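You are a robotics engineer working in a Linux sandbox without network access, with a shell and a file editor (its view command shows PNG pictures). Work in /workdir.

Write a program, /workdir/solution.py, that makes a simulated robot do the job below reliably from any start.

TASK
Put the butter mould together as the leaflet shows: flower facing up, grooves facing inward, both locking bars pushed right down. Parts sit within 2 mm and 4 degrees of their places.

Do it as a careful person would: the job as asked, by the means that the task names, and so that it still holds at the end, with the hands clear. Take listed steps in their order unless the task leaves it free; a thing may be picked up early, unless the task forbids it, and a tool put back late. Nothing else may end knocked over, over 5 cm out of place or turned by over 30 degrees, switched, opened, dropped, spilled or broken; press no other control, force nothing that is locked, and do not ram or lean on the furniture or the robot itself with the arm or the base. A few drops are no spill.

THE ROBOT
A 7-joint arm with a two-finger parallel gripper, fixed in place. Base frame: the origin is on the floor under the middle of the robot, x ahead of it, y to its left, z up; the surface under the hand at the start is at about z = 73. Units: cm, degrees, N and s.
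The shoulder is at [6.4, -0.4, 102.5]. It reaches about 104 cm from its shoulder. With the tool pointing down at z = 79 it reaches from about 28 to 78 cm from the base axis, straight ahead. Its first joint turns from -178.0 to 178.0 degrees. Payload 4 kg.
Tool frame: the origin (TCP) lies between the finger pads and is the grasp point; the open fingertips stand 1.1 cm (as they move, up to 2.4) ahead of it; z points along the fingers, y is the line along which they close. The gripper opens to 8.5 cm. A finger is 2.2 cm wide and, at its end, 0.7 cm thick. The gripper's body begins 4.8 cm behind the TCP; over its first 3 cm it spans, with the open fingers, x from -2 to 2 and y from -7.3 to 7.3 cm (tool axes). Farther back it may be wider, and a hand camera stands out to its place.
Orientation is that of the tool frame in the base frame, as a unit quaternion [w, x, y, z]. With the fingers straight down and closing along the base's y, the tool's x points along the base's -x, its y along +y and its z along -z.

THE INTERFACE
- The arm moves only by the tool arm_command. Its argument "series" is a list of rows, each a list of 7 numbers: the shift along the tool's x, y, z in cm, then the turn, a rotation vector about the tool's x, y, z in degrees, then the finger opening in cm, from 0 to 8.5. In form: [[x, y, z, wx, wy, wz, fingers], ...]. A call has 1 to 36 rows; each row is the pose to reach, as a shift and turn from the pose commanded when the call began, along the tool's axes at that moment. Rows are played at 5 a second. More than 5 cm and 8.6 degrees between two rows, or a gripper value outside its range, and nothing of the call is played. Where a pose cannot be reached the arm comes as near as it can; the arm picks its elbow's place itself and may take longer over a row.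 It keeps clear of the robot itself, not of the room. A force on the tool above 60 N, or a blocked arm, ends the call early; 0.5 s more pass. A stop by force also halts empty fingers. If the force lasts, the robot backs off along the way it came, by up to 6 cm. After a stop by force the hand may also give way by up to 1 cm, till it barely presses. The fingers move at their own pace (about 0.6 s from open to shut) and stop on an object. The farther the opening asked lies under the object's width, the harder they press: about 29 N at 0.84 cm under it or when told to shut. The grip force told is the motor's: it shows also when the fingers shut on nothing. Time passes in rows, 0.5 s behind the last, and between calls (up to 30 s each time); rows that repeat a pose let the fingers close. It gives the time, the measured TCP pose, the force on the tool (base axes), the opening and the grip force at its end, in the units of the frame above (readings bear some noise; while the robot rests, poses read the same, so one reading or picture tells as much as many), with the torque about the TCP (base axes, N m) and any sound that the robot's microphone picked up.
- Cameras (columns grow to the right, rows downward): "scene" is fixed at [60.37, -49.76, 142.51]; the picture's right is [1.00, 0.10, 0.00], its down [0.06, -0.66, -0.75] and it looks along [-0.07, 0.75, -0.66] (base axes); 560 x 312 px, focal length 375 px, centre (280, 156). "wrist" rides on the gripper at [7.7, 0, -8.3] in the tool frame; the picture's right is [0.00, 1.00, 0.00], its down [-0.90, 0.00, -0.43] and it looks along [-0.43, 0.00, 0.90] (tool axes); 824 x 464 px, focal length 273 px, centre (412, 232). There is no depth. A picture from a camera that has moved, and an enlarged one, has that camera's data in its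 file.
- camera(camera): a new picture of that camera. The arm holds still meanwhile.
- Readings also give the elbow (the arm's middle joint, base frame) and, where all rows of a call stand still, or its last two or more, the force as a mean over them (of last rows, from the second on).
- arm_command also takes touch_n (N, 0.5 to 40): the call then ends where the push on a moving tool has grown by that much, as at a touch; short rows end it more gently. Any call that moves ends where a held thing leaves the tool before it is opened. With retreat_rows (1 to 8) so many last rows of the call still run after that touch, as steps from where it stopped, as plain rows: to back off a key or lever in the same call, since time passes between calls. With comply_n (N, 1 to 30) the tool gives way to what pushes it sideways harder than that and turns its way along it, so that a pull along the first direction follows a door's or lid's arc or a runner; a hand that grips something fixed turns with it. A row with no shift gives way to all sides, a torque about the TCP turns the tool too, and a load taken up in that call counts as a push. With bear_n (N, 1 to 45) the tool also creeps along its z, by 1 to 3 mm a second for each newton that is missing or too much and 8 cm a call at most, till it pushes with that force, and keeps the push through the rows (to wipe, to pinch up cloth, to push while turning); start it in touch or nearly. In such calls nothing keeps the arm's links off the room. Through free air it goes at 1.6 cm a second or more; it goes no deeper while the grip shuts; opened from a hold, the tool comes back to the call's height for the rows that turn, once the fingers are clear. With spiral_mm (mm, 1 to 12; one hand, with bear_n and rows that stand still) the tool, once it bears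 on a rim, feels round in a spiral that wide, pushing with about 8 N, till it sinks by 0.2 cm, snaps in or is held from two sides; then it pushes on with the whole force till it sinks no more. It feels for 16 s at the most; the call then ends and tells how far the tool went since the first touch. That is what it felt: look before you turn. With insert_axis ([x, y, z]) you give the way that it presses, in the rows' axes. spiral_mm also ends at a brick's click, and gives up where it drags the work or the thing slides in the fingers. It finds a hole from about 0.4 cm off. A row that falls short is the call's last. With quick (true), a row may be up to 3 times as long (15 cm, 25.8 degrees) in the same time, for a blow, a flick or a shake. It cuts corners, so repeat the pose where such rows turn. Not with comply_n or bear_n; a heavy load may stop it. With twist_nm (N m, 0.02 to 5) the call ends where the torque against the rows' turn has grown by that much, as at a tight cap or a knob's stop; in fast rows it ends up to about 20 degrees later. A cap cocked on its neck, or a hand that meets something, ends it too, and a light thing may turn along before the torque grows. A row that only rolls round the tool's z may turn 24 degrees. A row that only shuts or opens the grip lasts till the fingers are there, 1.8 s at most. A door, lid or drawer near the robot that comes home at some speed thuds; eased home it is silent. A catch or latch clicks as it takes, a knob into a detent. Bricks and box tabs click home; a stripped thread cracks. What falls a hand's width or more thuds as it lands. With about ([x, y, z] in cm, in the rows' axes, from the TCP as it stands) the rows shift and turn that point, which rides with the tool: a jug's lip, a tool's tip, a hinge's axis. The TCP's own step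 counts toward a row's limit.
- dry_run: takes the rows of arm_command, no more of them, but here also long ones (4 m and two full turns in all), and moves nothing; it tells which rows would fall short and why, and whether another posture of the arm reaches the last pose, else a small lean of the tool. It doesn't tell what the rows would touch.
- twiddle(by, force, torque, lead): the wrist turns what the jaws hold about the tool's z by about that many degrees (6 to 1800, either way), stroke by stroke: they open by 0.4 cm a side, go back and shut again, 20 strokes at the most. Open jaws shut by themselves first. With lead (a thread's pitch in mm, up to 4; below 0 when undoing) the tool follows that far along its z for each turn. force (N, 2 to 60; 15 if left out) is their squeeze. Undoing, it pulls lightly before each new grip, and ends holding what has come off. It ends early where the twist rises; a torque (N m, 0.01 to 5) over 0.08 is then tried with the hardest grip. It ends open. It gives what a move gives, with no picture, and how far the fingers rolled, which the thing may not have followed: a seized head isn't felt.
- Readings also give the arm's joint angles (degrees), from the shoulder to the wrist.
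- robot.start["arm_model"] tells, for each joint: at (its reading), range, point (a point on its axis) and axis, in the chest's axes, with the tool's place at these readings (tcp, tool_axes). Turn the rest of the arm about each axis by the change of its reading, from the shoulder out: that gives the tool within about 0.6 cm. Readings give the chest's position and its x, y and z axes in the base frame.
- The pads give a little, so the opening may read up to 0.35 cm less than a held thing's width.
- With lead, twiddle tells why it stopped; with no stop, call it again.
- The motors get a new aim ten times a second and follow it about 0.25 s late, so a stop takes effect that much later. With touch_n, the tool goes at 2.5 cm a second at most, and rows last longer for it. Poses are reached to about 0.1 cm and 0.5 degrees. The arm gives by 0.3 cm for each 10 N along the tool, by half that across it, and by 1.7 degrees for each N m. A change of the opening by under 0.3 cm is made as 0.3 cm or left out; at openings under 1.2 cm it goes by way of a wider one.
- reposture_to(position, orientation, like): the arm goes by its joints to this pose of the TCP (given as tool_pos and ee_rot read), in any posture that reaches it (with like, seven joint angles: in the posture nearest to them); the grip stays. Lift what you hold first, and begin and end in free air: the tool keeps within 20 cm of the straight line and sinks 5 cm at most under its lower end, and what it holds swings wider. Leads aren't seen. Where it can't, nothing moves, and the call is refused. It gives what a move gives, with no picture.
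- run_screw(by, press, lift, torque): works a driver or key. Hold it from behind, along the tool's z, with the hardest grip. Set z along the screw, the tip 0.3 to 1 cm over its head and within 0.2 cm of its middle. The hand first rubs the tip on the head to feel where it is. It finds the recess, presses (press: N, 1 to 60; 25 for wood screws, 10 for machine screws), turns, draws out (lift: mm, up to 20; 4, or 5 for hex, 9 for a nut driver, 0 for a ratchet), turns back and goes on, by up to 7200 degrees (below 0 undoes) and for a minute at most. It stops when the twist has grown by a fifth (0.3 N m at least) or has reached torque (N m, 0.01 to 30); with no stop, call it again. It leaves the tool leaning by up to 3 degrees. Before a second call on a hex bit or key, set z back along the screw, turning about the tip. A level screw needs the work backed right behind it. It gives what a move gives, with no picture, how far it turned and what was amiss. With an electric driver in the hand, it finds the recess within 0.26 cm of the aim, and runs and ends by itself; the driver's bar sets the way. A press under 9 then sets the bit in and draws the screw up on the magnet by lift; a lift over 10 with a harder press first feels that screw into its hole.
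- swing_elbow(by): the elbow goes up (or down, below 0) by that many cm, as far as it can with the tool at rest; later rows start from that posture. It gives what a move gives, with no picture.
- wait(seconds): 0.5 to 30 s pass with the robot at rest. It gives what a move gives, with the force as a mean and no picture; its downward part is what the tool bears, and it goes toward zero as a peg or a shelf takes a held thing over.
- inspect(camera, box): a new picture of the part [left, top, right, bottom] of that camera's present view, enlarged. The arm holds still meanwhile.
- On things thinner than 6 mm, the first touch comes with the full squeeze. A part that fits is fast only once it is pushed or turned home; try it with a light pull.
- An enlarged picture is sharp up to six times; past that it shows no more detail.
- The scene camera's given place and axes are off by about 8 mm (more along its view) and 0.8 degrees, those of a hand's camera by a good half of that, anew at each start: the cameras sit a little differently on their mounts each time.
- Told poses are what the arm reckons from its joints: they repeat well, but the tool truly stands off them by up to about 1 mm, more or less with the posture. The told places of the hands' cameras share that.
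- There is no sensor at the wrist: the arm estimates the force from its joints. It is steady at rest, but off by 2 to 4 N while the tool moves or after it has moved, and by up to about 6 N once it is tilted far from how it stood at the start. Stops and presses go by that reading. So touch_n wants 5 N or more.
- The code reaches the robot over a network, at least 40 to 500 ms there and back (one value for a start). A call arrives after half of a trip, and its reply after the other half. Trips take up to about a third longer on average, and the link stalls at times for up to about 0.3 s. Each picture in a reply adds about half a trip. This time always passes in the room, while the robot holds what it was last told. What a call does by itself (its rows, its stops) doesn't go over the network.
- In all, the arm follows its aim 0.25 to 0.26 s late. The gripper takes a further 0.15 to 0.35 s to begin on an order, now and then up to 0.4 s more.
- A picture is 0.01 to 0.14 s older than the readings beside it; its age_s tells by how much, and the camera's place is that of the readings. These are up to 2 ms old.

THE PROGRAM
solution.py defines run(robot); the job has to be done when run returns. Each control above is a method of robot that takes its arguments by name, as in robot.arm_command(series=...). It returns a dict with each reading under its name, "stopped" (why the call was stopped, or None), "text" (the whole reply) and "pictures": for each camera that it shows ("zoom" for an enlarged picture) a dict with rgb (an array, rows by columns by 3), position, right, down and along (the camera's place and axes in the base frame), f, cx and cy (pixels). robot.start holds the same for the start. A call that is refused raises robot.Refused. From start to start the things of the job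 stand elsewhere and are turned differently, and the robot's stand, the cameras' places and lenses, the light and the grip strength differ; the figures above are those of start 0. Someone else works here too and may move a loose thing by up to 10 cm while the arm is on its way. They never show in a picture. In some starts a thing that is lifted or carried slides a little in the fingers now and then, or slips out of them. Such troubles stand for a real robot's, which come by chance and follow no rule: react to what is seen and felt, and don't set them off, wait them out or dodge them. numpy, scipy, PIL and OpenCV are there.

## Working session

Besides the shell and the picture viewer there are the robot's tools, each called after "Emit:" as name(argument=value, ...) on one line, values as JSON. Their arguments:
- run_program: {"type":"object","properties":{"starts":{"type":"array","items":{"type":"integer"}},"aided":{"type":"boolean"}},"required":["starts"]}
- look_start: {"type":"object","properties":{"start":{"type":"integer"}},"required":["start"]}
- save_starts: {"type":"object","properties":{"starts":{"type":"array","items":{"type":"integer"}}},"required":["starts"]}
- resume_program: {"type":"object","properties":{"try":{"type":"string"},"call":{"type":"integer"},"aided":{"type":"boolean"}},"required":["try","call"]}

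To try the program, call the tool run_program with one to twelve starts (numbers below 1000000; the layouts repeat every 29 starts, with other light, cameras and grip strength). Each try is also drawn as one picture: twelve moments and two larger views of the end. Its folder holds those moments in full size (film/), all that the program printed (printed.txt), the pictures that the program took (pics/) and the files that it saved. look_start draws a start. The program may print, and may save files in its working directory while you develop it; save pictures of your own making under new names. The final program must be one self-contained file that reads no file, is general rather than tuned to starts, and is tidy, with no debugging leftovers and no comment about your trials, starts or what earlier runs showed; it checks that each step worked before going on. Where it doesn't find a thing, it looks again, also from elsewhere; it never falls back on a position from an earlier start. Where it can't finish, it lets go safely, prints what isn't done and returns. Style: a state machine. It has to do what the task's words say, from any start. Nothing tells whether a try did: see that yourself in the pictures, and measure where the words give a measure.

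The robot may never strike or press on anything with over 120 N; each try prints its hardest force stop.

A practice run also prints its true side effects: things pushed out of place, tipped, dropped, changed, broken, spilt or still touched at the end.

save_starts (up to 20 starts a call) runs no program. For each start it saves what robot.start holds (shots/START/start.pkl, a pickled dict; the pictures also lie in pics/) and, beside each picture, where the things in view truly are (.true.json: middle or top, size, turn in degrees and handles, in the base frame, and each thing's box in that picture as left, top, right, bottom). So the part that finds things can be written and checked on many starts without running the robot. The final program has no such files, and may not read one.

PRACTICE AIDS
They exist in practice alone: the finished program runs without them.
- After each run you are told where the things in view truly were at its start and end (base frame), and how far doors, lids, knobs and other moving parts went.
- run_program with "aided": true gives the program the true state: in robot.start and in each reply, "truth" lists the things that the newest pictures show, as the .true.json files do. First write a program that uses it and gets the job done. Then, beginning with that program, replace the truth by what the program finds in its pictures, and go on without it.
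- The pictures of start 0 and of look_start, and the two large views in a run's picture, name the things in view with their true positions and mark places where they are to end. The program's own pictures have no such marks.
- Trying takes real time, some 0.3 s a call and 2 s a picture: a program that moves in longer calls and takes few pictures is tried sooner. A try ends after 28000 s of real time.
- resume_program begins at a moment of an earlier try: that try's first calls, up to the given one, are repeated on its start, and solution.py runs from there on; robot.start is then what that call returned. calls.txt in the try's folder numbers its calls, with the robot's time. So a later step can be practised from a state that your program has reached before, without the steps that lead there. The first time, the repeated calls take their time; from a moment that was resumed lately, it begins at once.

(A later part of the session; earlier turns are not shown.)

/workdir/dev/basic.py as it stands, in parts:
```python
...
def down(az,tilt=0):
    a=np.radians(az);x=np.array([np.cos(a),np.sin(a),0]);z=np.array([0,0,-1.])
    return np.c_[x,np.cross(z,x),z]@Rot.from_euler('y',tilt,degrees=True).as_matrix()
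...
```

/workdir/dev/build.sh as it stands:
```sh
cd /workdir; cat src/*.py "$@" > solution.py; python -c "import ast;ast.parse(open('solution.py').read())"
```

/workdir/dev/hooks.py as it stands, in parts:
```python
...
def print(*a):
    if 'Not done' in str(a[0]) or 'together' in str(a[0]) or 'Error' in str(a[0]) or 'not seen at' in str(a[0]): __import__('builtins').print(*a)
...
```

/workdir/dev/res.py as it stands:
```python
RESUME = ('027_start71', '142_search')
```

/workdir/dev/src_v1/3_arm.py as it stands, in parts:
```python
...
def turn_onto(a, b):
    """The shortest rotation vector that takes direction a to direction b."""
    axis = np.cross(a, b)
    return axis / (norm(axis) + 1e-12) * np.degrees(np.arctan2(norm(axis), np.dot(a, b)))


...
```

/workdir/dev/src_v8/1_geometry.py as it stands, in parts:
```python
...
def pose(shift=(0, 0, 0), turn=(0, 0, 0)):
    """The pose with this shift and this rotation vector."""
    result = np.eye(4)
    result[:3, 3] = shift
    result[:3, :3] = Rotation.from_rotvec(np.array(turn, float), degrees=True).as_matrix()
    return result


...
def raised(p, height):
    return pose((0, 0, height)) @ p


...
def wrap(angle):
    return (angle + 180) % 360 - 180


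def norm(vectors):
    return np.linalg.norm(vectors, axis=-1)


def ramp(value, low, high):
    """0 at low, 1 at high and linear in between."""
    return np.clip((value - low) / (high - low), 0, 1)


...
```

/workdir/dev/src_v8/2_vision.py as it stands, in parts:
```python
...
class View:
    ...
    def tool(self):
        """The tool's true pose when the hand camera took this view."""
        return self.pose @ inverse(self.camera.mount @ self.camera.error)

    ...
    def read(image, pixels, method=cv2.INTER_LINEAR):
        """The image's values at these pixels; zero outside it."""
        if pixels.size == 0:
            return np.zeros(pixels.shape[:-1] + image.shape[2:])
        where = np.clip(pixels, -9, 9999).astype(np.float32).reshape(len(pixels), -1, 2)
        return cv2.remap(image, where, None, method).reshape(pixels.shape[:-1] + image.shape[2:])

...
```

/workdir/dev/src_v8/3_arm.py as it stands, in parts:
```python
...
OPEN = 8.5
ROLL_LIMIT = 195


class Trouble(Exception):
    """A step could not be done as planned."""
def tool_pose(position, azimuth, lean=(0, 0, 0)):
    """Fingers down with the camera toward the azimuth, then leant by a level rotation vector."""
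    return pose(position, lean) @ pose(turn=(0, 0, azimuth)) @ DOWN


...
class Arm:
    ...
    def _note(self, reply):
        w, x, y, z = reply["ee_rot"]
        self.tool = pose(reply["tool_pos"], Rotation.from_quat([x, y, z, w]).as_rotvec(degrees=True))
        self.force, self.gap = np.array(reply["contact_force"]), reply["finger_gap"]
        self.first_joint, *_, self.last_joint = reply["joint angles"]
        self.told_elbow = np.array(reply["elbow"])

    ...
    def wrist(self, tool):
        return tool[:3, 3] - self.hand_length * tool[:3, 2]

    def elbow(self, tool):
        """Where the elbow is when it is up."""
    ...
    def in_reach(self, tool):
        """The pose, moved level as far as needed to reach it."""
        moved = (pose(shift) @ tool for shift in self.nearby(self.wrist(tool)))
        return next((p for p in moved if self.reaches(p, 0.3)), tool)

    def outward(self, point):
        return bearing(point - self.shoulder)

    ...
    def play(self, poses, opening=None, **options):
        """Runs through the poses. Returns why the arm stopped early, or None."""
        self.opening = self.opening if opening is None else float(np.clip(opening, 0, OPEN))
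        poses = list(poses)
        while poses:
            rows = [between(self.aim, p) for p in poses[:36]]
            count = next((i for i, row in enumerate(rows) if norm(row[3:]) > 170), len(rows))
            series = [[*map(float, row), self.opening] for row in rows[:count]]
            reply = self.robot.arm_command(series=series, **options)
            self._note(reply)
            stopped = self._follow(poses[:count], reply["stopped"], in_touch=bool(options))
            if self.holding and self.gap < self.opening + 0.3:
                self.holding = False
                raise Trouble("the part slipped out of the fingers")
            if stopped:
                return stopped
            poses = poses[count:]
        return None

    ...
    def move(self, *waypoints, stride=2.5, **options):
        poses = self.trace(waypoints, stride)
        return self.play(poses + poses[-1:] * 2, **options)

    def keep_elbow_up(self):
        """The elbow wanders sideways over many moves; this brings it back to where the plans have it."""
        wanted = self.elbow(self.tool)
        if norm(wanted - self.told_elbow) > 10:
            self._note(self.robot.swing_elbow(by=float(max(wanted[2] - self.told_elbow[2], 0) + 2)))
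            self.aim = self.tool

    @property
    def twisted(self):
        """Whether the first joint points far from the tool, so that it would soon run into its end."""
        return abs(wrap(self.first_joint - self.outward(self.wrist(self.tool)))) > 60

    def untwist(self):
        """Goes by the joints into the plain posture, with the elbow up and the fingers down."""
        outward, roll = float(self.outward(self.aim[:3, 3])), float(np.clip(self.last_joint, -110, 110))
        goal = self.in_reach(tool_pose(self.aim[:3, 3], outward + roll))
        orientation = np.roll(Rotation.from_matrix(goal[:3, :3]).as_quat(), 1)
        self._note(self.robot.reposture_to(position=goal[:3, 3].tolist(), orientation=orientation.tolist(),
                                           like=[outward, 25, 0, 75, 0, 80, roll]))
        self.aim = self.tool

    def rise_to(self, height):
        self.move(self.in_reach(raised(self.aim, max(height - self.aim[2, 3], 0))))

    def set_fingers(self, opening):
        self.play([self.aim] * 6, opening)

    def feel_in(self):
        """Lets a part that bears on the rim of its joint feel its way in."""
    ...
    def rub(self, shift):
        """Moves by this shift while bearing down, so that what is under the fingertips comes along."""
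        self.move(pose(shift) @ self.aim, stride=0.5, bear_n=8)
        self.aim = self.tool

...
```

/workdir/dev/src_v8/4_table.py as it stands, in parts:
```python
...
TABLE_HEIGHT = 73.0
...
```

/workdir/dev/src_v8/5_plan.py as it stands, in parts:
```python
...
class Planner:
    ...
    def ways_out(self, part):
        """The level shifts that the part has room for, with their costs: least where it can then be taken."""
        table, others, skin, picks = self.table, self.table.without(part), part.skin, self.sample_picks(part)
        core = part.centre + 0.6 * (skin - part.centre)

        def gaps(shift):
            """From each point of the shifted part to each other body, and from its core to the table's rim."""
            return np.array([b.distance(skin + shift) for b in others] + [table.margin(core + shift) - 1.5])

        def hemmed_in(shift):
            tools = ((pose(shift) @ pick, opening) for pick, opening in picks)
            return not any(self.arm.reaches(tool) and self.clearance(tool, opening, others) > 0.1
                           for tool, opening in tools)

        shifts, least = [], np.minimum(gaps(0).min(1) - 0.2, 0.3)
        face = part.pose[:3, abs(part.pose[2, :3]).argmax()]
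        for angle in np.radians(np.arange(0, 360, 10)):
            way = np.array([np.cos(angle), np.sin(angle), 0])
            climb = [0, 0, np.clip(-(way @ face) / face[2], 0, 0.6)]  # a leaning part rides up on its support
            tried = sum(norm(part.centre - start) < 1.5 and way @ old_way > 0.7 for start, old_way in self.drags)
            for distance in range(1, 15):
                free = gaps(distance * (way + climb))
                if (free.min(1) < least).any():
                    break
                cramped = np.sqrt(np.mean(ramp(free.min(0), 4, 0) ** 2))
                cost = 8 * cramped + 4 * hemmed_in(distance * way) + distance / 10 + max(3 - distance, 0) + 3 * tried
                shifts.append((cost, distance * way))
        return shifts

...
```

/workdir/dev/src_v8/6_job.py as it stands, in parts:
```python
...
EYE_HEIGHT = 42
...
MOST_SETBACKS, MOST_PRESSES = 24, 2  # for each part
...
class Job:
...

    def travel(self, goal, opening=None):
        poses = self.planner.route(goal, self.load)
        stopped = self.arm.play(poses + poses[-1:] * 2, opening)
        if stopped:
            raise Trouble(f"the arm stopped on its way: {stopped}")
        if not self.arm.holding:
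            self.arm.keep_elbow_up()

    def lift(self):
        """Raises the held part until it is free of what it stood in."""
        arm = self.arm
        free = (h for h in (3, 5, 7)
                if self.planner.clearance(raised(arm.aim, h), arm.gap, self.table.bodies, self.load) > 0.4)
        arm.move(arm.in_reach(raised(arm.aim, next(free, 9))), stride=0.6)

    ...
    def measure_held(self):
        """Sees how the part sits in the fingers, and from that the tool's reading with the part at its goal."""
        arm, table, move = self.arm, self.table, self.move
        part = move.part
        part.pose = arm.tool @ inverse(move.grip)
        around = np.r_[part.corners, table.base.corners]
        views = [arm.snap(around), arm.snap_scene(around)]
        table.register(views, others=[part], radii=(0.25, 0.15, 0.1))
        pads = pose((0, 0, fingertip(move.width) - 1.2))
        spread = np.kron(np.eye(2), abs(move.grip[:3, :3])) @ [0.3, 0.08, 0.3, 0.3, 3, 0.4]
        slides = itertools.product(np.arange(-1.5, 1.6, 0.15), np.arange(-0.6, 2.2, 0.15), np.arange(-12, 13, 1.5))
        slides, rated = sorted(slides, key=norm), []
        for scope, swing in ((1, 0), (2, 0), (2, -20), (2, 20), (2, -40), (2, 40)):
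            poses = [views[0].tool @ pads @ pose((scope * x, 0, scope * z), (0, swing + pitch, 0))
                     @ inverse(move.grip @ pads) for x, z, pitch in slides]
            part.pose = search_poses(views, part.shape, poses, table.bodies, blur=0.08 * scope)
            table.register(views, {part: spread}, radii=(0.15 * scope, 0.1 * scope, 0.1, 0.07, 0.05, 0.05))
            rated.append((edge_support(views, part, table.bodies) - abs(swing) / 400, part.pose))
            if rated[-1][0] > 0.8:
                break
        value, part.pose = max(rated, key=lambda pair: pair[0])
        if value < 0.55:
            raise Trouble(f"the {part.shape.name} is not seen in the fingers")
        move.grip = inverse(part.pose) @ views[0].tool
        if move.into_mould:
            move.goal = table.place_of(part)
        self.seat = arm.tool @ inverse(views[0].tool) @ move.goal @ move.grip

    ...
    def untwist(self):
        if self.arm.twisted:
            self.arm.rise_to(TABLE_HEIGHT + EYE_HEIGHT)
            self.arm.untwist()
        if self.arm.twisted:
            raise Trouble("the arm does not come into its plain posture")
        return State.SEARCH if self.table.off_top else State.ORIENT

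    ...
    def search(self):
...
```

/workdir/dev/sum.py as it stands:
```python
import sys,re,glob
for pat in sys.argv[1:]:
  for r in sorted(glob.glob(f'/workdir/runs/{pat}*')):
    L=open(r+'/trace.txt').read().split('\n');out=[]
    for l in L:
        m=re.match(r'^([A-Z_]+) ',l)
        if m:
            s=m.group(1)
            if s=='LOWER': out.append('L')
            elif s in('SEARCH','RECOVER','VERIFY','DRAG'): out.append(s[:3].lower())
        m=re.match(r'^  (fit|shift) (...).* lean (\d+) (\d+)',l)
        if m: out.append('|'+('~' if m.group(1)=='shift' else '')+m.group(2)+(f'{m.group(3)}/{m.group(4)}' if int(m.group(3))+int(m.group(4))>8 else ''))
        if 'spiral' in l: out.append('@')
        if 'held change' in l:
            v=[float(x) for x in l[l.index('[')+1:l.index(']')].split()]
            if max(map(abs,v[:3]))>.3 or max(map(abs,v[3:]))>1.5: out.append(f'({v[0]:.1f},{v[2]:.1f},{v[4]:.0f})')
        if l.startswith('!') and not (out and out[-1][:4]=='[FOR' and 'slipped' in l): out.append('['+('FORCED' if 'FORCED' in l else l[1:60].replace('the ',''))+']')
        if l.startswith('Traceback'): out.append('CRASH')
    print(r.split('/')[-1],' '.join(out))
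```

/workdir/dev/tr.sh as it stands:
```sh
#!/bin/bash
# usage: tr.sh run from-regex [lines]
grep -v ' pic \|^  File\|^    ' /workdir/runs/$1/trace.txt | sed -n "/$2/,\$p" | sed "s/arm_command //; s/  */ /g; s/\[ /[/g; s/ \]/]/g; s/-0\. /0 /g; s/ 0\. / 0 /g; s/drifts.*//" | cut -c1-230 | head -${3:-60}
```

```bash
cd /workdir; bash dev/tr.sh 029_start71 SEARCH 75 | cut -c1-200; python - <<'E'
import re
t=open('/workdir/runs/029_start71/texts.txt').read()
for blk in re.split(r'\n(?=#\d+ )',t):
    n=int(blk[1:blk.index(' ')])
    if 160<=n<=164 or 184<=n<=192:
        m=re.search(r'joint angles: \[([^\]]*)\]',blk)
        print(n, m and m.group(1), '|', re.sub(r'\s+',' ',blk[:330]) if n in(163,188,189,190) else '')
E
```

```text
SEARCH end board
 #144 n=10 [-5.19 -10.17 -10.47 -18.83 12.66 -6.79 8.5] -> [46.37, 38.73, 105.91] F [-0.1, 0.8, -3.0] gap 8.51 t 325.3 
 #146 n=11 [-11.66 6.67 2.09 14.92 18.13 26.52 8.5] -> [45.39, 25.35, 103.89] F [-2.4, 0.1, -2.8] gap 8.51 t 328.2 
 #148 n=10 [12.27 6.92 4.34 8.29 -25. 16.36 8.5] -> [59.91, 25.94, 106.35] F [-0.7, 0.6, -3.3] gap 8.51 t 331.0 
 #150 n=10 [0.59 -10.58 3.51 -18.64 -5.19 -18.78 8.5] -> [57.12, 36.82, 106.36] F [0.0, -0.4, -2.5] gap 8.51 t 333.7 
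 #152 n=9 [-14.76 -2. -0.02 -16.24 13.1 -10.34 8.5] -> [44.12, 29.58, 105.62] F [-0.7, -1.4, -3.9] gap 8.51 t 350.1 
 #154 n=11 [-8.94 8.28 2.44 17.22 11.76 31.01 8.5] -> [44.88, 17.25, 104.08] F [-1.6, -1.0, -4.1] gap 8.51 t 353.0 
 #156 n=9 [12.04 4.73 2.99 5.46 -23.26 12.47 8.5] -> [57.95, 16.98, 106.6] F [-0.1, -0.7, -3.9] gap 8.51 t 355.5 
 #158 n=10 [0.49 -11.19 3.31 -19.49 -5.29 -20.31 8.5] -> [56.27, 28.55, 106.61] F [0.4, -0.9, -3.1] gap 8.51 t 358.1 
 found end board [51.65 50.55 73.7] yaw -147 up [-0.02 -1. 0.04] sup 1.0
 cpu 21.8
CHOOSE end board
DRAG 
 #160 n=16 [6.67 -23.32 25.77 -10.91 14.98 -28.08 0.] -> [50.79, 50.5, 79.46] F [-1.1, -1.1, -2.6] gap 0.0 t 376.3 
 #161 n=4 [-0.23 -0.44 1.41 0.01 -0.03 0.08 0.] {'touch_n': 8} -> [50.84, 50.55, 77.92] F [-2.6, -0.7, -3.2] gap 0.0 t 377.9 
 #162 n=12 [-0.43 -0.74 2.35 0 0. 0 0.] {'touch_n': 6} -> [50.87, 50.62, 76.67] F [-2.5, -1.4, -0.6] gap 0.0 t 380.1 stopped in row 8: the force on the tool changed by as much a 
 #163 n=11 [0.1 -3.82 -1.18 0 0 0 0.] {'bear_n': 8} -> [50.68, 50.95, 76.78] F [0.2, -1.1, -2.8] gap 0.36 t 381.2 stopped in row 3: the force on the tool passed its limit at 
 #164 n=6 [0.53 0.91 -2.81 0 0 0 0.] -> [50.6, 51.04, 79.65] F [-1.2, 0.2, -2.8] gap 0.0 t 383.0 
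SEARCH 
 #165 n=14 [2.57 -4.16 -29.24 0.01 -1.17 -7.34 8.5] -> [38.21, 55.17, 106.3] F [-1.3, -2.6, -1.8] gap 8.51 t 386.4 
 #167 n=10 [-13.65 4.25 2.29 10.18 23.53 17.84 8.5] -> [37.73, 40.91, 103.86] F [-0.9, 0.8, -3.9] gap 8.51 t 389.1 
 #169 n=10 [8.37 10.52 3.7 14.39 -19.66 23.56 8.5] -> [51.45, 41.77, 105.92] F [-1.6, 0.1, -4.2] gap 8.51 t 391.8 
 #171 n=9 [1.68 -8.98 3.65 -15.77 -6.78 -16.28 8.5] -> [47.67, 50.85, 105.8] F [-0.4, -0.2, -3.0] gap 8.51 t 394.3 
 found end board [51.63 51.2 73.68] yaw 31 up [0.03 -1. -0.05] sup 1.0
 cpu 7.8
CHOOSE 
DRAG 
 #173 n=20 [-0.85 2.83 26.39 -9.61 16.7 78.48 0.] -> [50.83, 51.1, 79.48] F [-0.2, -1.6, -2.7] gap 0.0 t 413.1 
 #174 n=4 [-0.48 0.23 1.41 0.05 -0.03 -0.04 0.] {'touch_n': 8} -> [50.82, 51.15, 77.94] F [-1.2, -0.2, -1.6] gap 0.0 t 414.7 
 #175 n=12 [-0.74 0.43 2.35 0 0 0. 0.] {'touch_n': 6} -> [50.85, 51.22, 76.72] F [-1.6, 1.5, -2.0] gap 0.0 t 416.9 stopped in row 8: the force on the tool changed by as much a 
 #176 n=10 [-2.53 -3.09 -0.24 0 0 0 0.] {'bear_n': 8} -> [50.58, 55.19, 76.56] F [-2.9, -4.3, 7.9] gap 0.0 t 419.4 
 #177 n=6 [0.9 -0.53 -2.81 0 0 0 0.] -> [50.5, 55.14, 78.68] F [-1.1, -0.9, -3.5] gap 0.0 t 421.2 
SEARCH 
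 #178 n=20 [-0.94 -2.23 -29.17 -0.49 0.15 -96.41 8.5] -> [40.78, 57.55, 106.16] F [0.7, -2.1, -0.9] gap 8.51 t 425.8 
 #180 n=10 [-13.3 4.5 2.16 10.58 22.99 17.73 8.5] -> [40.4, 43.57, 103.85] F [-1.3, -1.5, -4.4] gap 8.51 t 428.6 
 #182 n=10 [8.45 10.53 3.74 14.54 -19.8 22.85 8.5] -> [54.22, 44.38, 105.85] F [0.0, -0.5, -3.2] gap 8.51 t 431.3 
 #184 n=9 [0.21 -8.59 3.54 -15.57 -3.86 -16.14 8.5] -> [49.43, 52.29, 105.49] F [-1.2, 1.6, -2.5] gap 8.51 t 433.8 
 found end board [51.31 54.77 73.56] yaw 23 up [0.02 -1. -0.01] sup 1.0
 cpu 7.8
CHOOSE 
 shift end board lean 46 45 w 6.2 open 8.2 goal [29.2 9. 3.27 58.16 75.62 -58.16] rolls -40 126
APPROACH end board
 #186 n=16 [-3.46 -0.55 26.72 -13.97 36. 22.91 8.2] -> [49.21, 53.81, 78.58] F [-1.9, -3.3, -2.2] gap 8.24 t 447.9 
 #187 swing_elbow n=1 [0 0 0 0 0 0 0] {'by': 6.17898367441812} -> [49.23, 53.81, 78.61] F [-2.5, -2.5, -3.3] gap 8.24 t 452.0 [71.7, 54.8, 14.0, 94.9, -78.0, -19.1, 39.7] 
 seen [0.02 0.14 0.07 -0.27 -0.04 -0.03]
GRASP end board
 #189 n=6 [-2.54 -0.15 2.44 -0.27 -0.01 -0.18 8.2] {'touch_n': 10} -> [49.18, 53.99, 75.1] F [-0.8, -2.2, -2.1] gap 8.24 t 454.5 
 #190 n=6 [0. 0 0. 0 0. 0 5.] -> [49.18, 53.99, 75.13] F [-0.5, -2.2, -0.7] gap 6.19 t 456.8 
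 #191 n=17 [6.48 0.1 -6.24 0 0 0 5.] -> [49.15, 53.95, 84.04] F [-0.5, -1.1, -3.5] gap 6.19 t 460.8 
CARRY end board
 #192 n=35 [10.03 49.63 14.72 1.84 -47.58 -134.61 5.] -> [65.99, 28.45, 89.63] F [-1.9, -2.1, -2.7] gap 6.19 t 465.4 
!the arm stopped on its way: fell short
RECOVER end board
 #193 n=36 [1.77 -10.69 12.65 0 0. 0 5.] {'touch_n': 6} -> [66.05, 28.37, 87.51] F [-1.7, -2.2, -0.1] gap 6.19 t 467.3 stopped in row 7: the force on the tool changed by as much a 
RELEASE end board
 #194 n=6 [0. 0 0. 0 0. 0 7.] -> [65.95, 28.44, 87.52] F [-2.2, -2.0, -0.5] gap 7.07 t 469.5 
 #195 n=12 [-1.04 0 -7.45 0 0. 0 7.] -> [61.15, 27.88, 93.3] F [-0.6, -1.9, -1.5] gap 7.07 t 472.4 
SEARCH end board
 #196 n=14 [3.49 4.51 -12.76 15. -6.44 50.87 8.5] -> [56.26, 32.63, 105.5] F [-1.3, -2.0, -2.7] gap 8.51 t 476.0 
 #197 swing_elbow n=1 [0 0 0 0 0 0 0] {'by': 4.45505392772057} -> [56.26, 32.64, 105.5] F [-0.9, -1.9, -3.4] gap 8.51 t 477.7 [31.9, 30.6, -19.8, 70.9, -146.5, -69.4, 164.4] 
 #199 n=11 [-9.78 8.75 2.08 17.92 13.69 28.66 8.5] -> [55.47, 19.49, 104.01] F [-1.1, -0.4, -4.8] gap 8.51 t 480.6 
 #200 swing_elbow n=1 [0 0 0 0 0 0 0] {'by': 3.564541723254763} -> [55.47, 19.5, 104.0] F [-0.1, -1.4, -4.1] gap 8.51 t 481.5 [-25.9, 19.8, -55.2, 102.8, -161.1, -33.7, 161.8] 
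 #202 n=9 [12.19 4.25 4.07 4.93 -23.98 10.67 8.5] -> [68.84, 19.38, 106.33] F [-1.7, 1.9, -2.7] gap 8.51 t 484.2 
 #204 n=9 [-1.96 -10.16 3.4 -18.86 -0.46 -19.12 8.5] -> [65.14, 29.65, 105.8] F [-1.0, -0.5, -3.5] gap 8.51 t 486.7 
 found end board [71.84 22.58 74.85] yaw -156 up [0.33 0.94 0.07] sup 0.99
 cpu 7.5
CHOOSE end board
DRAG 
 #206 n=13 [-1.08 8.22 25.4 21.98 -3.28 29.49 0.] -> [71.84, 21.73, 81.13] F [-1.7, 0.5, -4.9] gap 0.0 t 504.3 
 #207 swing_elbow n=1 [0 0 0 0 0 0 0] {'by': 7.643738008533518} -> [71.86, 21.72, 81.2] F [-0.9, 0.3, -4.4] gap 0.0 t 506.2 [0.5, 65.7, -27.3, 47.4, -174.4, -65.4, 166.4] 
 #208 n=5 [-0.02 0.68 1.96 -0.04 0.04 0.23 0.] {'touch_n': 8} -> [71.85, 21.69, 79.11] F [-0.2, 0.9, -2.8] gap 0.0 t 507.9 
 #209 n=12 [0. 0.86 2.35 0 0. 0 0.] {'touch_n': 6} -> [71.92, 21.68, 77.64] F [-0.4, 0.7, -2.4] gap 0.0 t 510.3 stopped in row 9: the force on the tool changed by as much a 
 #210 n=12 [4.7 -1.61 0.58 0 0 0 0.] {'bear_n': 8} -> [73.29, 22.85, 76.35] F [-0.2, 0.6, -1.1] gap 0.0 t 511.9 stopped in row 6: the force on the tool passed its limit at 
 #211 n=9 [-0.05 -1.65 -4.53 0 0 0 0.] -> [73.37, 22.83, 81.18] F [-2.0, 1.4, -3.0] gap 0.0 t 514.2 
SEARCH 
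160 57.7, 55.9, 4.1, 68.1, 18.4, 46.0, -7.3 | 
161 57.9, 57.2, 4.3, 68.3, 18.5, 44.5, -7.8 | 
162 57.9, 58.4, 4.5, 68.3, 18.6, 43.4, -8.3 | 
163 58.4, 58.4, 4.7, 68.1, 18.7, 43.5, -8.8 | #163 clock: 381.2 tool_pos: [50.68, 50.95, 76.78] ee_rot: [0.088, 0.852, 0.493, 0.154] contact_force: [0.2, -1.1, -2.8] wrist_torque: [-0.08, -0.08, 0.03] finger_gap: 0.36 grasp_force: 2.3 joint angles: [58.4, 58.4, 4.7, 68.1, 18.7, 43.5, -8.8] elbow: [25.2, 30.32, 124.5] joints allow a turn about the tool's z of: [210.0, -210.0
164 58.2, 56.0, 4.1, 67.3, 18.4, 46.6, -7.6 | 
184 51.5, 49.4, 8.2, 29.3, -8.3, 92.1, 1.9 | 
186 87.0, 60.6, 40.3, 95.5, -1.3, -1.8, -49.8 | 
187 71.7, 54.8, 14.0, 94.9, -78.0, -19.1, 39.7 | 
189 71.0, 59.0, 12.3, 93.7, -71.6, -21.4, 32.7 | #189 clock: 454.5 tool_pos: [49.18, 53.99, 75.1] ee_rot: [-0.074, 0.9, 0.19, 0.384] contact_force: [-0.8, -2.2, -2.1] mean force: [-0.72, -1.78, -2.26] wrist_torque: [-0.05, -0.35, 0.32] finger_gap: 8.24 grasp_force: 0.0 joint angles: [71.0, 59.0, 12.3, 93.7, -71.6, -21.4, 32.7] elbow: [18.3, 34.01, 124.0] joints allow a turn ab
190 71.0, 59.0, 12.3, 93.8, -71.5, -21.4, 32.7 | #190 clock: 456.8 tool_pos: [49.18, 53.99, 75.13] ee_rot: [-0.074, 0.9, 0.189, 0.385] contact_force: [-0.5, -2.2, -0.7] mean force: [-0.65, -2.32, -1.28] wrist_torque: [-0.03, -0.22, 0.32] finger_gap: 6.19 grasp_force: 42.4 joint angles: [71.0, 59.0, 12.3, 93.8, -71.5, -21.4, 32.7] elbow: [18.3, 34.01, 124.0] joints allow a turn
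191 71.4, 48.7, 12.9, 94.4, -94.8, -20.0, 59.6 | 
192 14.4, 47.3, -39.2, 91.5, -93.7, -52.5, 175.4 | 
```

```bash
cd /workdir; python - <<'E'
import re
t=open('/workdir/runs/029_start71/texts.txt').read()
for blk in re.split(r'\n(?=#\d+ )',t):
    n=int(blk[1:blk.index(' ')])
    if n in (162,163,176,192,210):
        b=re.sub(r'\s+',' ',blk); i=b.index('elbow')
        print(n, b[i:i+900],'\n')
E
grep -c bear_n runs/02[67]*/trace.txt; grep -h "'bear_n': 8" runs/02[0-8]*/trace.txt | sed "s/  */ /g; s/arm_command//" | cut -c1-190 | tail -20
```

```text
162 elbow: [25.5, 30.1, 124.49] joints allow a turn about the tool's z of: [210.0, -210.0] chest position: [-0.0, 0.01, 102.47] chest axes: [[1.0, 0.0, 0.0], [0.0, 1.0, 0.0], [0.0, 0.0, 1.0]] stopped in row 8: the force on the tool changed by as much as was asked; the commanded pose now lies on the row's line, as far along as the tool got 

163 elbow: [25.2, 30.32, 124.5] joints allow a turn about the tool's z of: [210.0, -210.0] chest position: [-0.0, 0.0, 102.47] chest axes: [[1.0, 0.0, 0.0], [0.0, 1.0, 0.0001], [0.0, -0.0001, 1.0]] stops so far: 1, the hardest at 60 N stopped in row 3: the force on the tool passed its limit at 60 N (the readings are from after the stop); the commanded pose is now the measured one 

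176 elbow: [20.3, 35.3, 120.31] joints allow a turn about the tool's z of: [110.0, -290.0] chest position: [-0.02, -0.02, 102.47] chest axes: [[1.0, 0.0, 0.0002], [0.0, 1.0, 0.0003], [-0.0002, -0.0003, 1.0]] stops so far: 1, the hardest at 60 N 

192 elbow: [35.9, 7.0, 131.29] out of reach, approached as far as the arm can: row 17 (row 17: joint 7 at its end (1 is at the shoulder); short by 0.7 cm and 2.0 degrees) joints allow a turn about the tool's z of: [360.0, 0.0] chest position: [-0.0, 0.01, 102.47] chest axes: [[1.0, 0.0, 0.0], [0.0, 1.0, 0.0], [0.0, 0.0, 1.0]] stops so far: 1, the hardest at 60 N 

210 elbow: [46.69, -2.01, 113.21] joints allow a turn about the tool's z of: [340.0, -20.0] chest position: [-0.01, 0.01, 102.47] chest axes: [[1.0, 0.0, 0.0001], [0.0, 1.0, 0.0], [-0.0001, 0.0, 1.0]] stops so far: 2, the hardest at 60 N stopped in row 6: the force on the tool passed its limit at 60 N (the readings are from after the stop); the commanded pose is now the measured one 

runs/026_start101/trace.txt:0
runs/026_start103/trace.txt:0
runs/026_start105/trace.txt:10
runs/026_start106/trace.txt:1
runs/026_start111/trace.txt:1
runs/027_start59/trace.txt:0
runs/027_start61/trace.txt:0
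runs/027_start63/trace.txt:0
runs/027_start65/trace.txt:0
runs/027_start67/trace.txt:0
runs/027_start69/trace.txt:1
runs/027_start71/trace.txt:0
runs/027_start76/trace.txt:2
runs/027_start78/trace.txt:0
runs/027_start85/trace.txt:0
 #94  n=9 [-2.24 1.96 -0.35 0. -0. -0. 0. ] {'bear_n': 8} -> [74.36, 25.66, 78.78] F [0.4, 2.4, 9.8] gap 0.0 t 248.1 
 #107  n=30 [-13.16 4.5 -1.64 -0. 0. -0. 0. ] {'bear_n': 8} -> [62.81, 21.02, 77.58] F [5.4, 2.6, 10.7] gap 0.0 t 291.8 
 #120  n=9 [ 0.52 -2.95 0. 0. 0. 0. 0. ] {'bear_n': 8} -> [72.71, 27.4, 78.98] F [2.9, -1.4, 8.1] gap 0.0 t 332.9 
 #133  n=8 [-2.52 1.55 -0.51 0. -0. -0. 0. ] {'bear_n': 8} -> [71.1, 24.7, 79.02] F [0.7, 2.1, 8.4] gap 0.0 t 372.4 
 #146  n=6 [-1.88 0.68 0. 0. 0. 0. 0. ] {'bear_n': 8} -> [71.49, 23.91, 78.71] F [2.5, 0.5, 6.7] gap 0.0 t 414.3 
 #175  n=9 [ 2.72 -1.08 0.66 0. -0. -0. 0. ] {'bear_n': 8} -> [82.5, 23.06, 77.73] F [-0.3, -0.7, 5.8] gap 0.0 t 495.9 
 #49  n=8 [ 2.95 0.52 0. 0. 0. -0. 0. ] {'bear_n': 8} -> [44.09, 42.38, 76.77] F [-0.3, -1.2, 8.6] gap 0.0 t 129.0 
 #62  n=8 [ 2.95 0.52 0. 0. 0. -0. 0. ] {'bear_n': 8} -> [45.98, 44.65, 76.78] F [-1.9, -2.0, 8.3] gap 0.0 t 158.6 
 #75  n=8 [-2.95 -0.52 0. 0. 0. -0. 0. ] {'bear_n': 8} -> [44.27, 42.58, 76.79] F [3.4, 2.6, 7.8] gap 0.0 t 188.4 
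 #89  n=7 [-1.97 -0.35 0. 0. 0. -0. 0. ] {'bear_n': 8} -> [43.03, 41.02, 76.77] F [2.6, 1.8, 7.7] gap 0.0 t 219.8 
 #103  n=8 [ 2.95 0.52 0. 0. 0. -0. 0. ] {'bear_n': 8} -> [44.85, 43.27, 76.79] F [-0.9, 0.3, 7.6] gap 0.0 t 251.4 
 #116  n=8 [ 2.95 0.52 0. 0. 0. -0. 0. ] {'bear_n': 8} -> [46.75, 45.53, 76.79] F [-3.9, -1.3, 8.3] gap 0.0 t 281.8 
 #130  n=8 [-2.95 -0.52 0. 0. 0. -0. 0. ] {'bear_n': 8} -> [45.09, 43.55, 76.78] F [2.5, 2.6, 7.7] gap 0.0 t 313.4 
 #143  n=8 [-2.95 -0.52 0. 0. 0. -0. 0. ] {'bear_n': 8} -> [43.16, 41.12, 76.79] F [0.5, 2.6, 7.0] gap 0.0 t 342.8 
 #157  n=4 [-0.94 -0.34 0. 0. 0. -0. 0. ] {'bear_n': 8} -> [42.42, 40.55, 76.79] F [1.0, 0.2, 9.1] gap 0.0 t 373.9 
 #170  n=7 [-1.97 -0.35 0. 0. 0. -0. 0. ] {'bear_n': 8} -> [40.95, 39.0, 76.8] F [1.5, 3.1, 9.0] gap 0.0 t 403.5 
 #162  n=14 [-1.04 -5.91 0. 0. 0. 0. 0. ] {'bear_n': 8} -> [48.16, 45.49, 82.59] F [-0.6, 0.4, -0.4] gap 0.0 t 379.3 
 #176  n=25 [ 1.91 -10.83 -0. 0. 0. 0. 0. ] {'bear_n': 8} -> [46.17, 55.79, 76.52] F [0.3, -1.2, 8.3] gap 0.0 t 422.4 
 #475  n=23 [-3.42 -9.4 0. -0. -0. 0. 0. ] {'bear_n': 8} -> [49.97, 41.81, 75.35] F [1.5, -2.5, 2.5] gap 0.0 t 1220.3 
 #1039  n=23 [-3.42 -9.4 0. -0. -0. 0. 0. ] {'bear_n': 8} -> [50.41, 41.72, 75.34] F [3.9, -4.9, 7.4] gap 0.0 t 2784.8 
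```

```bash
cd /workdir; python - <<'E'
import re
def sub(f,a,b):
    s=open(f).read(); assert s.count(a)==1,(f,a,s.count(a)); open(f,'w').write(s.replace(a,b))
A='src/3_arm.py'; J='src/6_job.py'; P='src/5_plan.py'
sub(A,'self.first_joint, *_, self.last_joint = reply["joint angles"]','self.first_joint, *_, self.forearm_roll, self.wrist_bend, self.last_joint = reply["joint angles"]')
sub(A,'''        """The elbow wanders sideways over many moves; this brings it back to where the plans have it."""
        wanted = self.elbow(self.tool)
        if norm(wanted - self.told_elbow) > 10:''','''        """The elbow wanders sideways over many moves; this brings it back to where the plans have it.

        Not while the wrist is nearly straight: the swing would turn it over.
        """
        wanted = self.elbow(self.tool)
        if norm(wanted - self.told_elbow) > 10 and self.wrist_bend > 25:''')
sub(A,'''        """Whether the first joint points far from the tool, so that it would soon run into its end."""
        return abs(wrap(self.first_joint - self.outward(self.wrist(self.tool)))) > 60
''','''        """Whether the shoulder or the wrist is turned so far that a joint would soon run into its end."""
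        return abs(wrap(self.first_joint - self.outward(self.wrist(self.tool)))) > 60 or abs(self.forearm_roll) > 90
''')
sub(A,"stride=0.5, bear_n=8)","stride=0.5, bear_n=8, touch_n=20)")
sub(P,'''                cost = 8 * cramped + 4 * hemmed_in(distance * way) + distance / 10 + max(3 - distance, 0) + 3 * tried
                shifts.append((cost, distance * way))''','''                far = ramp(norm((part.centre + distance * way - self.arm.shoulder)[:2]), 62, 82)
                cost = 8 * cramped + 4 * hemmed_in(distance * way) + 6 * far + 3 * tried
                shifts.append((cost + distance / 10 + max(3 - distance, 0), distance * way))''')
E
cat > dev/x_flip.py <<'E'
RESUME = ('029_start71', '205')
def experiment(job):
    arm = job.arm
    say('twisted', arm.twisted, arm.forearm_roll, arm.wrist_bend)
    arm.rise_to(TABLE_HEIGHT + EYE_HEIGHT)
    arm.untwist()
    say('twisted', arm.twisted)
E
ls runs/029_start71 | grep '^s2' | head -5; sed -n 1,3p runs/029_start71/calls.txt; grep -n -B1 -A3 "" runs/029_start71/calls.txt | sed -n '200,210p' | cut -c1-150
```

```text
s205_choose.pkl
s205_drag.pkl
s211_search.pkl
s221_choose.pkl
s221_drag.pkl
1 6.5 s arm_command
2 6.5 s inspect
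3 10.5 s arm_command
200:200 481.5 s swing_elbow
201:201 481.6 s inspect
202:202 484.2 s arm_command
203:203 484.3 s inspect
204:204 486.7 s arm_command
205:205 486.8 s inspect
206:206 504.3 s arm_command
207:207 506.2 s swing_elbow
208:208 507.9 s arm_command
209:209 510.3 s arm_command
210:210 511.9 s arm_command
```

```bash
cd /workdir; bash dev/build.sh dev/hooks.py dev/x_flip.py
```

```text
(no output)
```

Emit:
resume_program(try="029_start71", call=205, aided=true)

```text
start 71: the program ran to its end; ended at 490 s after 3 calls; force stops 1, the hardest at 60 N; side effects: none; picture: runs/030_start71/film.png
truly, at the start (base frame, cm): carved flower block middle [84.4, 5.6, 74.1], turned -59.0 degrees; long grooved board middle [36.6, 44.0, 77.4], turned -125.0 degrees; short end board middle [72.7, 16.7, 76.9], turned -41.0 degrees; dark locking bar middle [44.0, 29.3, 74.5], turned -155.0 degrees; long grooved board middle [41.5, 40.6, 77.4], turned 55.0 degrees; short end board middle [77.3, 12.7, 76.9], turned -41.0 degrees; dark locking bar middle [59.1, 14.7, 74.5], turned -21.0 degrees; slotted side rest middle [39.1, 42.3, 74.2], turned -35.0 degrees
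truly, at the end (base frame, cm): carved flower block middle [61.1, 31.5, 75.7], turned -45.0 degrees; long grooved board middle [63.6, 34.0, 77.8], turned 135.0 degrees; short end board middle [71.9, 22.5, 74.8], turned 8.0 degrees; dark locking bar middle [43.6, 29.1, 74.5], turned -162.0 degrees; long grooved board middle [58.7, 29.0, 77.8], turned -45.0 degrees; short end board middle [77.3, 12.7, 76.9], turned -41.0 degrees; dark locking bar middle [58.7, 12.6, 74.5], turned -24.0 degrees; leaflet middle [75.5, 43.0, 86.3], turned -35.0 degrees; slotted end rest middle [75.0, 14.6, 74.2], turned -41.0 degrees
```

```bash
cd /workdir; cat runs/030_start71/trace.txt | cut -c1-400 | tail
```

```text
                                       ^^^^^^^^^^^^^^^^^^^^^^^^^^^^^^^^^^^^^^^
  File "solution.py", line 1994, in g
    r = f(**kw); self.n += 1
    return self._answer()
           ~~~~~~~~~~~~^^
Refused: it found no way there; nothing moved
```

```bash
cd /workdir; python - <<'E'
def sub(f,a,b):
    s=open(f).read(); assert s.count(a)==1,(f,a,s.count(a)); open(f,'w').write(s.replace(a,b))
A='src/3_arm.py'; J='src/6_job.py'
s=open(A).read()
i=s.index('    def untwist(self):'); j=s.index('    def rise_to')
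s=s[:i]+'''    def untwist(self):
        """Goes by the joints into the plain posture, with the elbow up and the fingers down.

        A wrist that has turned over comes back by way of holding the hand in line with the forearm.
        """
        outward, roll = float(self.outward(self.aim[:3, 3])), float(np.clip(self.last_joint, -110, 110))
        plain = self.in_reach(tool_pose(self.aim[:3, 3], outward + roll))
        wrist = self.wrist(plain)
        in_line = pose(wrist, 0.9 * turn_onto(plain[:3, 2], wrist - self.elbow(plain))) @ pose(-wrist) @ plain
        for goal, bend in [(in_line, 8), (plain, 80)][abs(self.forearm_roll) < 90:]:
            orientation = np.roll(Rotation.from_matrix(goal[:3, :3]).as_quat(), 1)
            self._note(self.robot.reposture_to(position=goal[:3, 3].tolist(), orientation=orientation.tolist(),
                                               like=[outward, 25, 0, 75, 0, bend, roll]))
            self.aim = self.tool

'''+s[j:]
open(A,'w').write(s)
E
bash dev/build.sh dev/hooks.py dev/x_flip.py
```

```text
(no output)
```

Emit:
resume_program(try="029_start71", call=205, aided=true)

```text
start 71: the program ran to its end; ended at 503 s after 4 calls; force stops 0; side effects: none; picture: runs/031_start71/film.png
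truly, at the start (base frame, cm): carved flower block middle [84.4, 5.6, 74.1], turned -59.0 degrees; long grooved board middle [36.6, 44.0, 77.4], turned -125.0 degrees; short end board middle [72.7, 16.7, 76.9], turned -41.0 degrees; dark locking bar middle [44.0, 29.3, 74.5], turned -155.0 degrees; long grooved board middle [41.5, 40.6, 77.4], turned 55.0 degrees; short end board middle [77.3, 12.7, 76.9], turned -41.0 degrees; dark locking bar middle [59.1, 14.7, 74.5], turned -21.0 degrees; slotted side rest middle [39.1, 42.3, 74.2], turned -35.0 degrees
truly, at the end (base frame, cm): carved flower block middle [61.1, 31.5, 75.7], turned -45.0 degrees; long grooved board middle [63.6, 34.0, 77.8], turned 135.0 degrees; short end board middle [71.9, 22.5, 74.8], turned 8.0 degrees; dark locking bar middle [43.6, 29.1, 74.5], turned -162.0 degrees; long grooved board middle [58.7, 29.0, 77.8], turned -45.0 degrees; short end board middle [77.3, 12.7, 76.9], turned -41.0 degrees; dark locking bar middle [58.7, 12.6, 74.5], turned -24.0 degrees; leaflet middle [75.5, 43.0, 86.3], turned -35.0 degrees
```

```bash
cd /workdir; cat runs/031_start71/trace.txt | cut -c1-300 | tail -8
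```

```text
  #206 wait n=1 [0 0 0 0 0 0 0] {'seconds': 0.5} -> [65.15, 29.65, 105.82] F [-0.9, -0.4, -3.5] gap 8.51 t 487.9   
twisted True -133.4 -98.7
  #207 arm_command n=7 [-2.79  0.73 -9.61  0.   -0.   -0.    8.5 ]  -> [61.62, 27.68, 115.05] F [-0.5, -1.1, -1.6] gap 8.51 t 489.8   
  #208 reposture_to n=1 [0 0 0 0 0 0 0] {'position': [84.29086944454365, 38.982648450251176, 152.22374330811857], 'orientation': [0.5164144471489792, 0.23424481275866144, 0.5866008001020397, 0.5782257239098938], 'like': [26.463801453416394, 25, 0, 75, 0, 8, 110.0]} -> [84.32, 38.98, 152.2] F [-2.3, 
  #209 reposture_to n=1 [0 0 0 0 0 0 0] {'position': [57.15538465212938, 25.47479348778976, 115.02], 'orientation': [2.2708063633187727e-17, 0.37085082244118006, 0.9286924504348575, 5.686601184086799e-17], 'like': [26.463801453416394, 25, 0, 75, 0, 80, 110.0]} -> [57.19, 25.47, 115.07] F [-1.4, -0.3
twisted False
```

```bash
cd /workdir; python - <<'E'
def sub(f,a,b):
    s=open(f).read(); assert s.count(a)==1,(f,a,s.count(a)); open(f,'w').write(s.replace(a,b))
A='src/3_arm.py'; J='src/6_job.py'
sub(A,'''    @property
    def twisted(self):
        """Whether the shoulder or the wrist is turned so far that a joint would soon run into its end."""
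        return abs(wrap(self.first_joint - self.outward(self.wrist(self.tool)))) > 60 or abs(self.forearm_roll) > 90
''','''    @property
    def flipped(self):
        """Whether the wrist has turned over, which leaves the last joint near its end."""
        return abs(self.forearm_roll) > 90

    @property
    def twisted(self):
        """Whether the wrist has turned over, or the first joint points far from the tool."""
        return self.flipped or abs(wrap(self.first_joint - self.outward(self.wrist(self.tool)))) > 60
''')
sub(A,'''        """Goes by the joints into the plain posture, with the elbow up and the fingers down.

        A wrist that has turned over comes back by way of holding the hand in line with the forearm.
        """
''','''        """Rises, and goes by the joints into the plain posture, with the elbow up and the fingers down.

        A wrist that has turned over comes back by way of holding the hand in line with the forearm.
        """
        self.rise_to(FREE_HEIGHT)
''')
sub(A,"[(in_line, 8), (plain, 80)][abs(self.forearm_roll) < 90:]:","[(in_line, 8), (plain, 80)] if self.flipped else [(plain, 80)]:")
sub(A,'''                                               like=[outward, 25, 0, 75, 0, bend, roll]))
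            self.aim = self.tool
''','''                                               like=[outward, 25, 0, 75, 0, bend, roll]))
            self.aim = self.tool
        if self.twisted:
            raise Trouble("the arm does not come into its plain posture")
''')
sub(A,"ROLL_LIMIT = 195\n","ROLL_LIMIT = 195\nFREE_HEIGHT = 115.0  # of the tool, well above all that stands on the table\n")
sub(J,'''        if self.arm.twisted:
            self.arm.rise_to(TABLE_HEIGHT + EYE_HEIGHT)
            self.arm.untwist()
        if self.arm.twisted:
            raise Trouble("the arm does not come into its plain posture")
''','''        if self.arm.twisted:
            self.arm.untwist()
''')
sub(J,"            arm.rise_to(TABLE_HEIGHT + EYE_HEIGHT)\n","            arm.rise_to(FREE_HEIGHT)\n")
sub(J,'''    def travel(self, goal, opening=None):
''','''    def travel(self, goal, opening=None):
        if self.arm.flipped:
            self.arm.untwist()
''')
sub(J,'''            if move.into_mould:
                self.lift()
''','''            if (move.into_mould or arm.flipped) and self.setbacks <= MOST_SETBACKS:
                self.lift()
''')
E
grep -n "EYE_HEIGHT\|FREE_HEIGHT" src/*.py | cut -c1-140
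cat > dev/x_rub.py <<'E'
RESUME = ('029_start71', '159_drag')
def experiment(job):
    arm = job.arm
    shift = arm.tool[:3, :3] @ [0.1, -3.82, -1.18]
    shift[2] = 0
    arm.aim = arm.tool; arm.opening = 0
    arm.rub(shift)
    arm.move(raised(arm.aim, 3))
E
ls runs/029_start71 | grep '^s15'; bash dev/build.sh dev/hooks.py dev/x_rub.py
```

```text
src/3_arm.py:10:FREE_HEIGHT = 115.0  # of the tool, well above all that stands on the table
src/3_arm.py:183:        self.rise_to(FREE_HEIGHT)
src/6_job.py:11:EYE_HEIGHT = 42
src/6_job.py:92:            arm.rise_to(FREE_HEIGHT)
src/6_job.py:103:            self.travel(arm.vantage(centre, centre + axes @ offset + [0, 0, EYE_HEIGHT - 3], 0), OPEN)
src/6_job.py:164:            self.travel(arm.vantage(apply(base, (*target, 2)), apply(base, (*eye, EYE_HEIGHT)), roll))
s159_choose.pkl
s159_drag.pkl
```

Emit:
resume_program(try="029_start71", call=162, aided=true)

```text
start 71: the program ran to its end; ended at 385 s after 3 calls; force stops 0; side effects: none; picture: runs/032_start71/film.png
truly, at the start (base frame, cm): carved flower block middle [84.4, 5.6, 74.1], turned -59.0 degrees; long grooved board middle [36.6, 44.0, 77.4], turned -125.0 degrees; short end board middle [72.7, 16.7, 76.9], turned -41.0 degrees; dark locking bar middle [44.0, 29.3, 74.5], turned -155.0 degrees; long grooved board middle [41.5, 40.6, 77.4], turned 55.0 degrees; short end board middle [77.3, 12.7, 76.9], turned -41.0 degrees; dark locking bar middle [59.1, 14.7, 74.5], turned -21.0 degrees; slotted side rest middle [39.1, 42.3, 74.2], turned -35.0 degrees
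truly, at the end (base frame, cm): carved flower block middle [61.1, 31.5, 75.7], turned -45.0 degrees; long grooved board middle [63.6, 34.0, 77.8], turned 135.0 degrees; short end board middle [49.2, 52.3, 73.5], turned -46.0 degrees; dark locking bar middle [43.6, 29.1, 74.5], turned -162.0 degrees; long grooved board middle [58.7, 29.0, 77.8], turned -45.0 degrees; short end board middle [77.3, 12.8, 76.9], turned -41.0 degrees; dark locking bar middle [58.7, 12.6, 74.5], turned -24.0 degrees; slotted side rest middle [39.1, 42.3, 74.2], turned -35.0 degrees; leaflet middle [75.4, 43.1, 86.3], turned -35.0 degrees
```

```bash
cd /workdir; cat runs/032_start71/trace.txt | cut -c1-300 | tail -8
```

```text
  #160 wait n=1 [0 0 0 0 0 0 0] {'seconds': 0.5} -> [50.84, 50.62, 76.66] F [-2.0, -1.1, -1.5] gap 0.0 t 381.2   
  #161 arm_command n=10 [ 0.1  -3.82 -1.19  0.   -0.   -0.    0.  ] {'bear_n': 8, 'touch_n': 20} -> [48.01, 52.9, 76.49] F [1.1, 0.1, 9.1] gap 0.0 t 383.7   
  #162 arm_command n=4 [ 0.54  0.9  -2.81  0.   -0.    0.    0.  ]  -> [47.82, 52.62, 78.46] F [-2.3, -1.7, -3.8] gap 0.0 t 385.1   
```

```bash
cd /workdir; bash dev/build.sh dev/hooks.py dev/res.py; cp -r src dev/src_v9
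```

```text
(no output)
```

Emit:
resume_program(try="027_start71", call=142, aided=true)

```text
start 71: the program ran to its end; ended at 674 s after 168 calls; force stops 0; side effects: none; picture: runs/033_start71/film.png
truly, at the start (base frame, cm): carved flower block middle [84.4, 5.6, 74.1], turned -59.0 degrees; long grooved board middle [36.6, 44.0, 77.4], turned -125.0 degrees; short end board middle [72.7, 16.7, 76.9], turned -41.0 degrees; dark locking bar middle [44.0, 29.3, 74.5], turned -155.0 degrees; long grooved board middle [41.5, 40.6, 77.4], turned 55.0 degrees; short end board middle [77.3, 12.7, 76.9], turned -41.0 degrees; dark locking bar middle [59.1, 14.7, 74.5], turned -21.0 degrees; slotted side rest middle [39.1, 42.3, 74.2], turned -35.0 degrees
truly, at the end (base frame, cm): carved flower block middle [61.2, 31.5, 75.7], turned -45.0 degrees; long grooved board middle [63.6, 34.0, 77.8], turned 135.0 degrees; short end board middle [65.0, 27.6, 78.3], turned 136.0 degrees; dark locking bar middle [66.4, 26.2, 80.9], turned 135.0 degrees; long grooved board middle [58.7, 29.0, 77.8], turned -45.0 degrees; short end board middle [57.3, 35.4, 78.3], turned -45.0 degrees; dark locking bar middle [55.9, 36.7, 80.9], turned -44.0 degrees; leaflet middle [75.4, 43.1, 86.3], turned -35.0 degrees; slotted side rest middle [39.1, 42.3, 74.2], turned -35.0 degrees; slotted end rest middle [75.0, 14.7, 74.2], turned -41.0 degrees
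The butter mould is put together.
```

```bash
cd /workdir; python dev/sum.py 033
```

```text
033_start71 sea dra sea dra sea |~end30/60 L sea |end8/8 (-0.0,-0.5,1) L |~end30/30 L sea |end L |loc (0.0,-0.4,0) (-0.0,-0.4,1) L |loc L ver
```

```bash
cd /workdir; bash dev/build.sh; awk 'length>120 {print FILENAME": "FNR": "length}' src/*.py; grep -n -i "truth\|pickle\|open(\|trial\|start [0-9]\|debug\|TODO\|earlier run" solution.py | head; python -m pyflakes solution.py 2>&1 | head; wc -l solution.py; grep -n "#" solution.py | grep -v "# ---" | cut -c1-170
```

```text
python3.13: No module named pyflakes
1990 solution.py
23:# Poses: 4 x 4 matrices, in cm and degrees
84:# Shapes: x is along a part, y across it (the way the fingers close), z is up
273:# Vision: the shapes' edges are fitted to the pictures
276:FLARE = 20  # added to pixel values before their logarithm is taken, to keep the grain of dark spots down
589:# A part that has fallen may lie in any way. It is found from straight edges that several views agree on.
670:# The arm: reach, paths and pictures
676:FREE_HEIGHT = 115.0  # of the tool, well above all that stands on the table
726:    # Reach
768:    # Paths
891:    # Pictures
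925:# What stands on the table
934:SURE, LIKELY = 0.85, 0.65  # support in the pictures at which a part counts as found
969:    # The base and the leaflet
1028:    # Loose things
1170:    # The mould
1248:# Planning: grips and free routes
1251:# How far the fingertips reach down a part's faces, how far above its place it begins to engage,
1252:# and how far above its place the fingers have to let it go.
1257:# The ways to set a part down, each with the number of turns that it then still needs.
1340:        self.failed = []  # tool poses in which a part could not be taken
1341:        self.drags = []   # from where and which way parts have been dragged
1533:            climb = [0, 0, np.clip(-(way @ face) / face[2], 0, 0.6)]  # a leaning part rides up on its support
1580:# The job, as a state machine
1583:# Survey stops, in the base's frame: wrist roll, eye, target and whether wide and enlarged pictures are taken.
1589:MOST_SETBACKS, MOST_PRESSES = 24, 2  # for each part
1593:    UNTWIST = auto()    # bring the arm into its plain posture
1594:    ORIENT = auto()     # find the base and the leaflet
1595:    CALIBRATE = auto()  # measure the base, the cameras and the loose things
1596:    CHOOSE = auto()     # plan the next move
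1597:    APPROACH = auto()   # go over the part and look at it again
1598:    GRASP = auto()      # take the part and lift it
1599:    CARRY = auto()      # bring it to above its goal
1600:    ALIGN = auto()      # see how the part sits in the fingers, and bring it over its goal
1601:    LOWER = auto()      # let it down gently, feeling for its joint
1602:    RELEASE = auto()    # let go and back away
1603:    PRESS = auto()      # push a locking bar right down, or any part that stands too high
1604:    CHECK = auto()      # see that the part sits at its place
1605:    VERIFY = auto()     # see that the whole mould is right
1606:    DRAG = auto()       # pull a hemmed-in part into the open
1607:    RECOVER = auto()    # after any trouble: empty the hand and lift it clear
1608:    SEARCH = auto()     # find what has moved or fallen
1609:    REPORT = auto()     # print the outcome
1632:    # Moving and looking
1715:    # Finding things
1768:    # Putting a part in
1791:            parts += table.crowding(parts[0])  # where dragging has not freed a part, its neighbours make room
1869:        # A part that is deep in its grooves is never drawn out again: it would take the long boards along.
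1942:    # Ending
```

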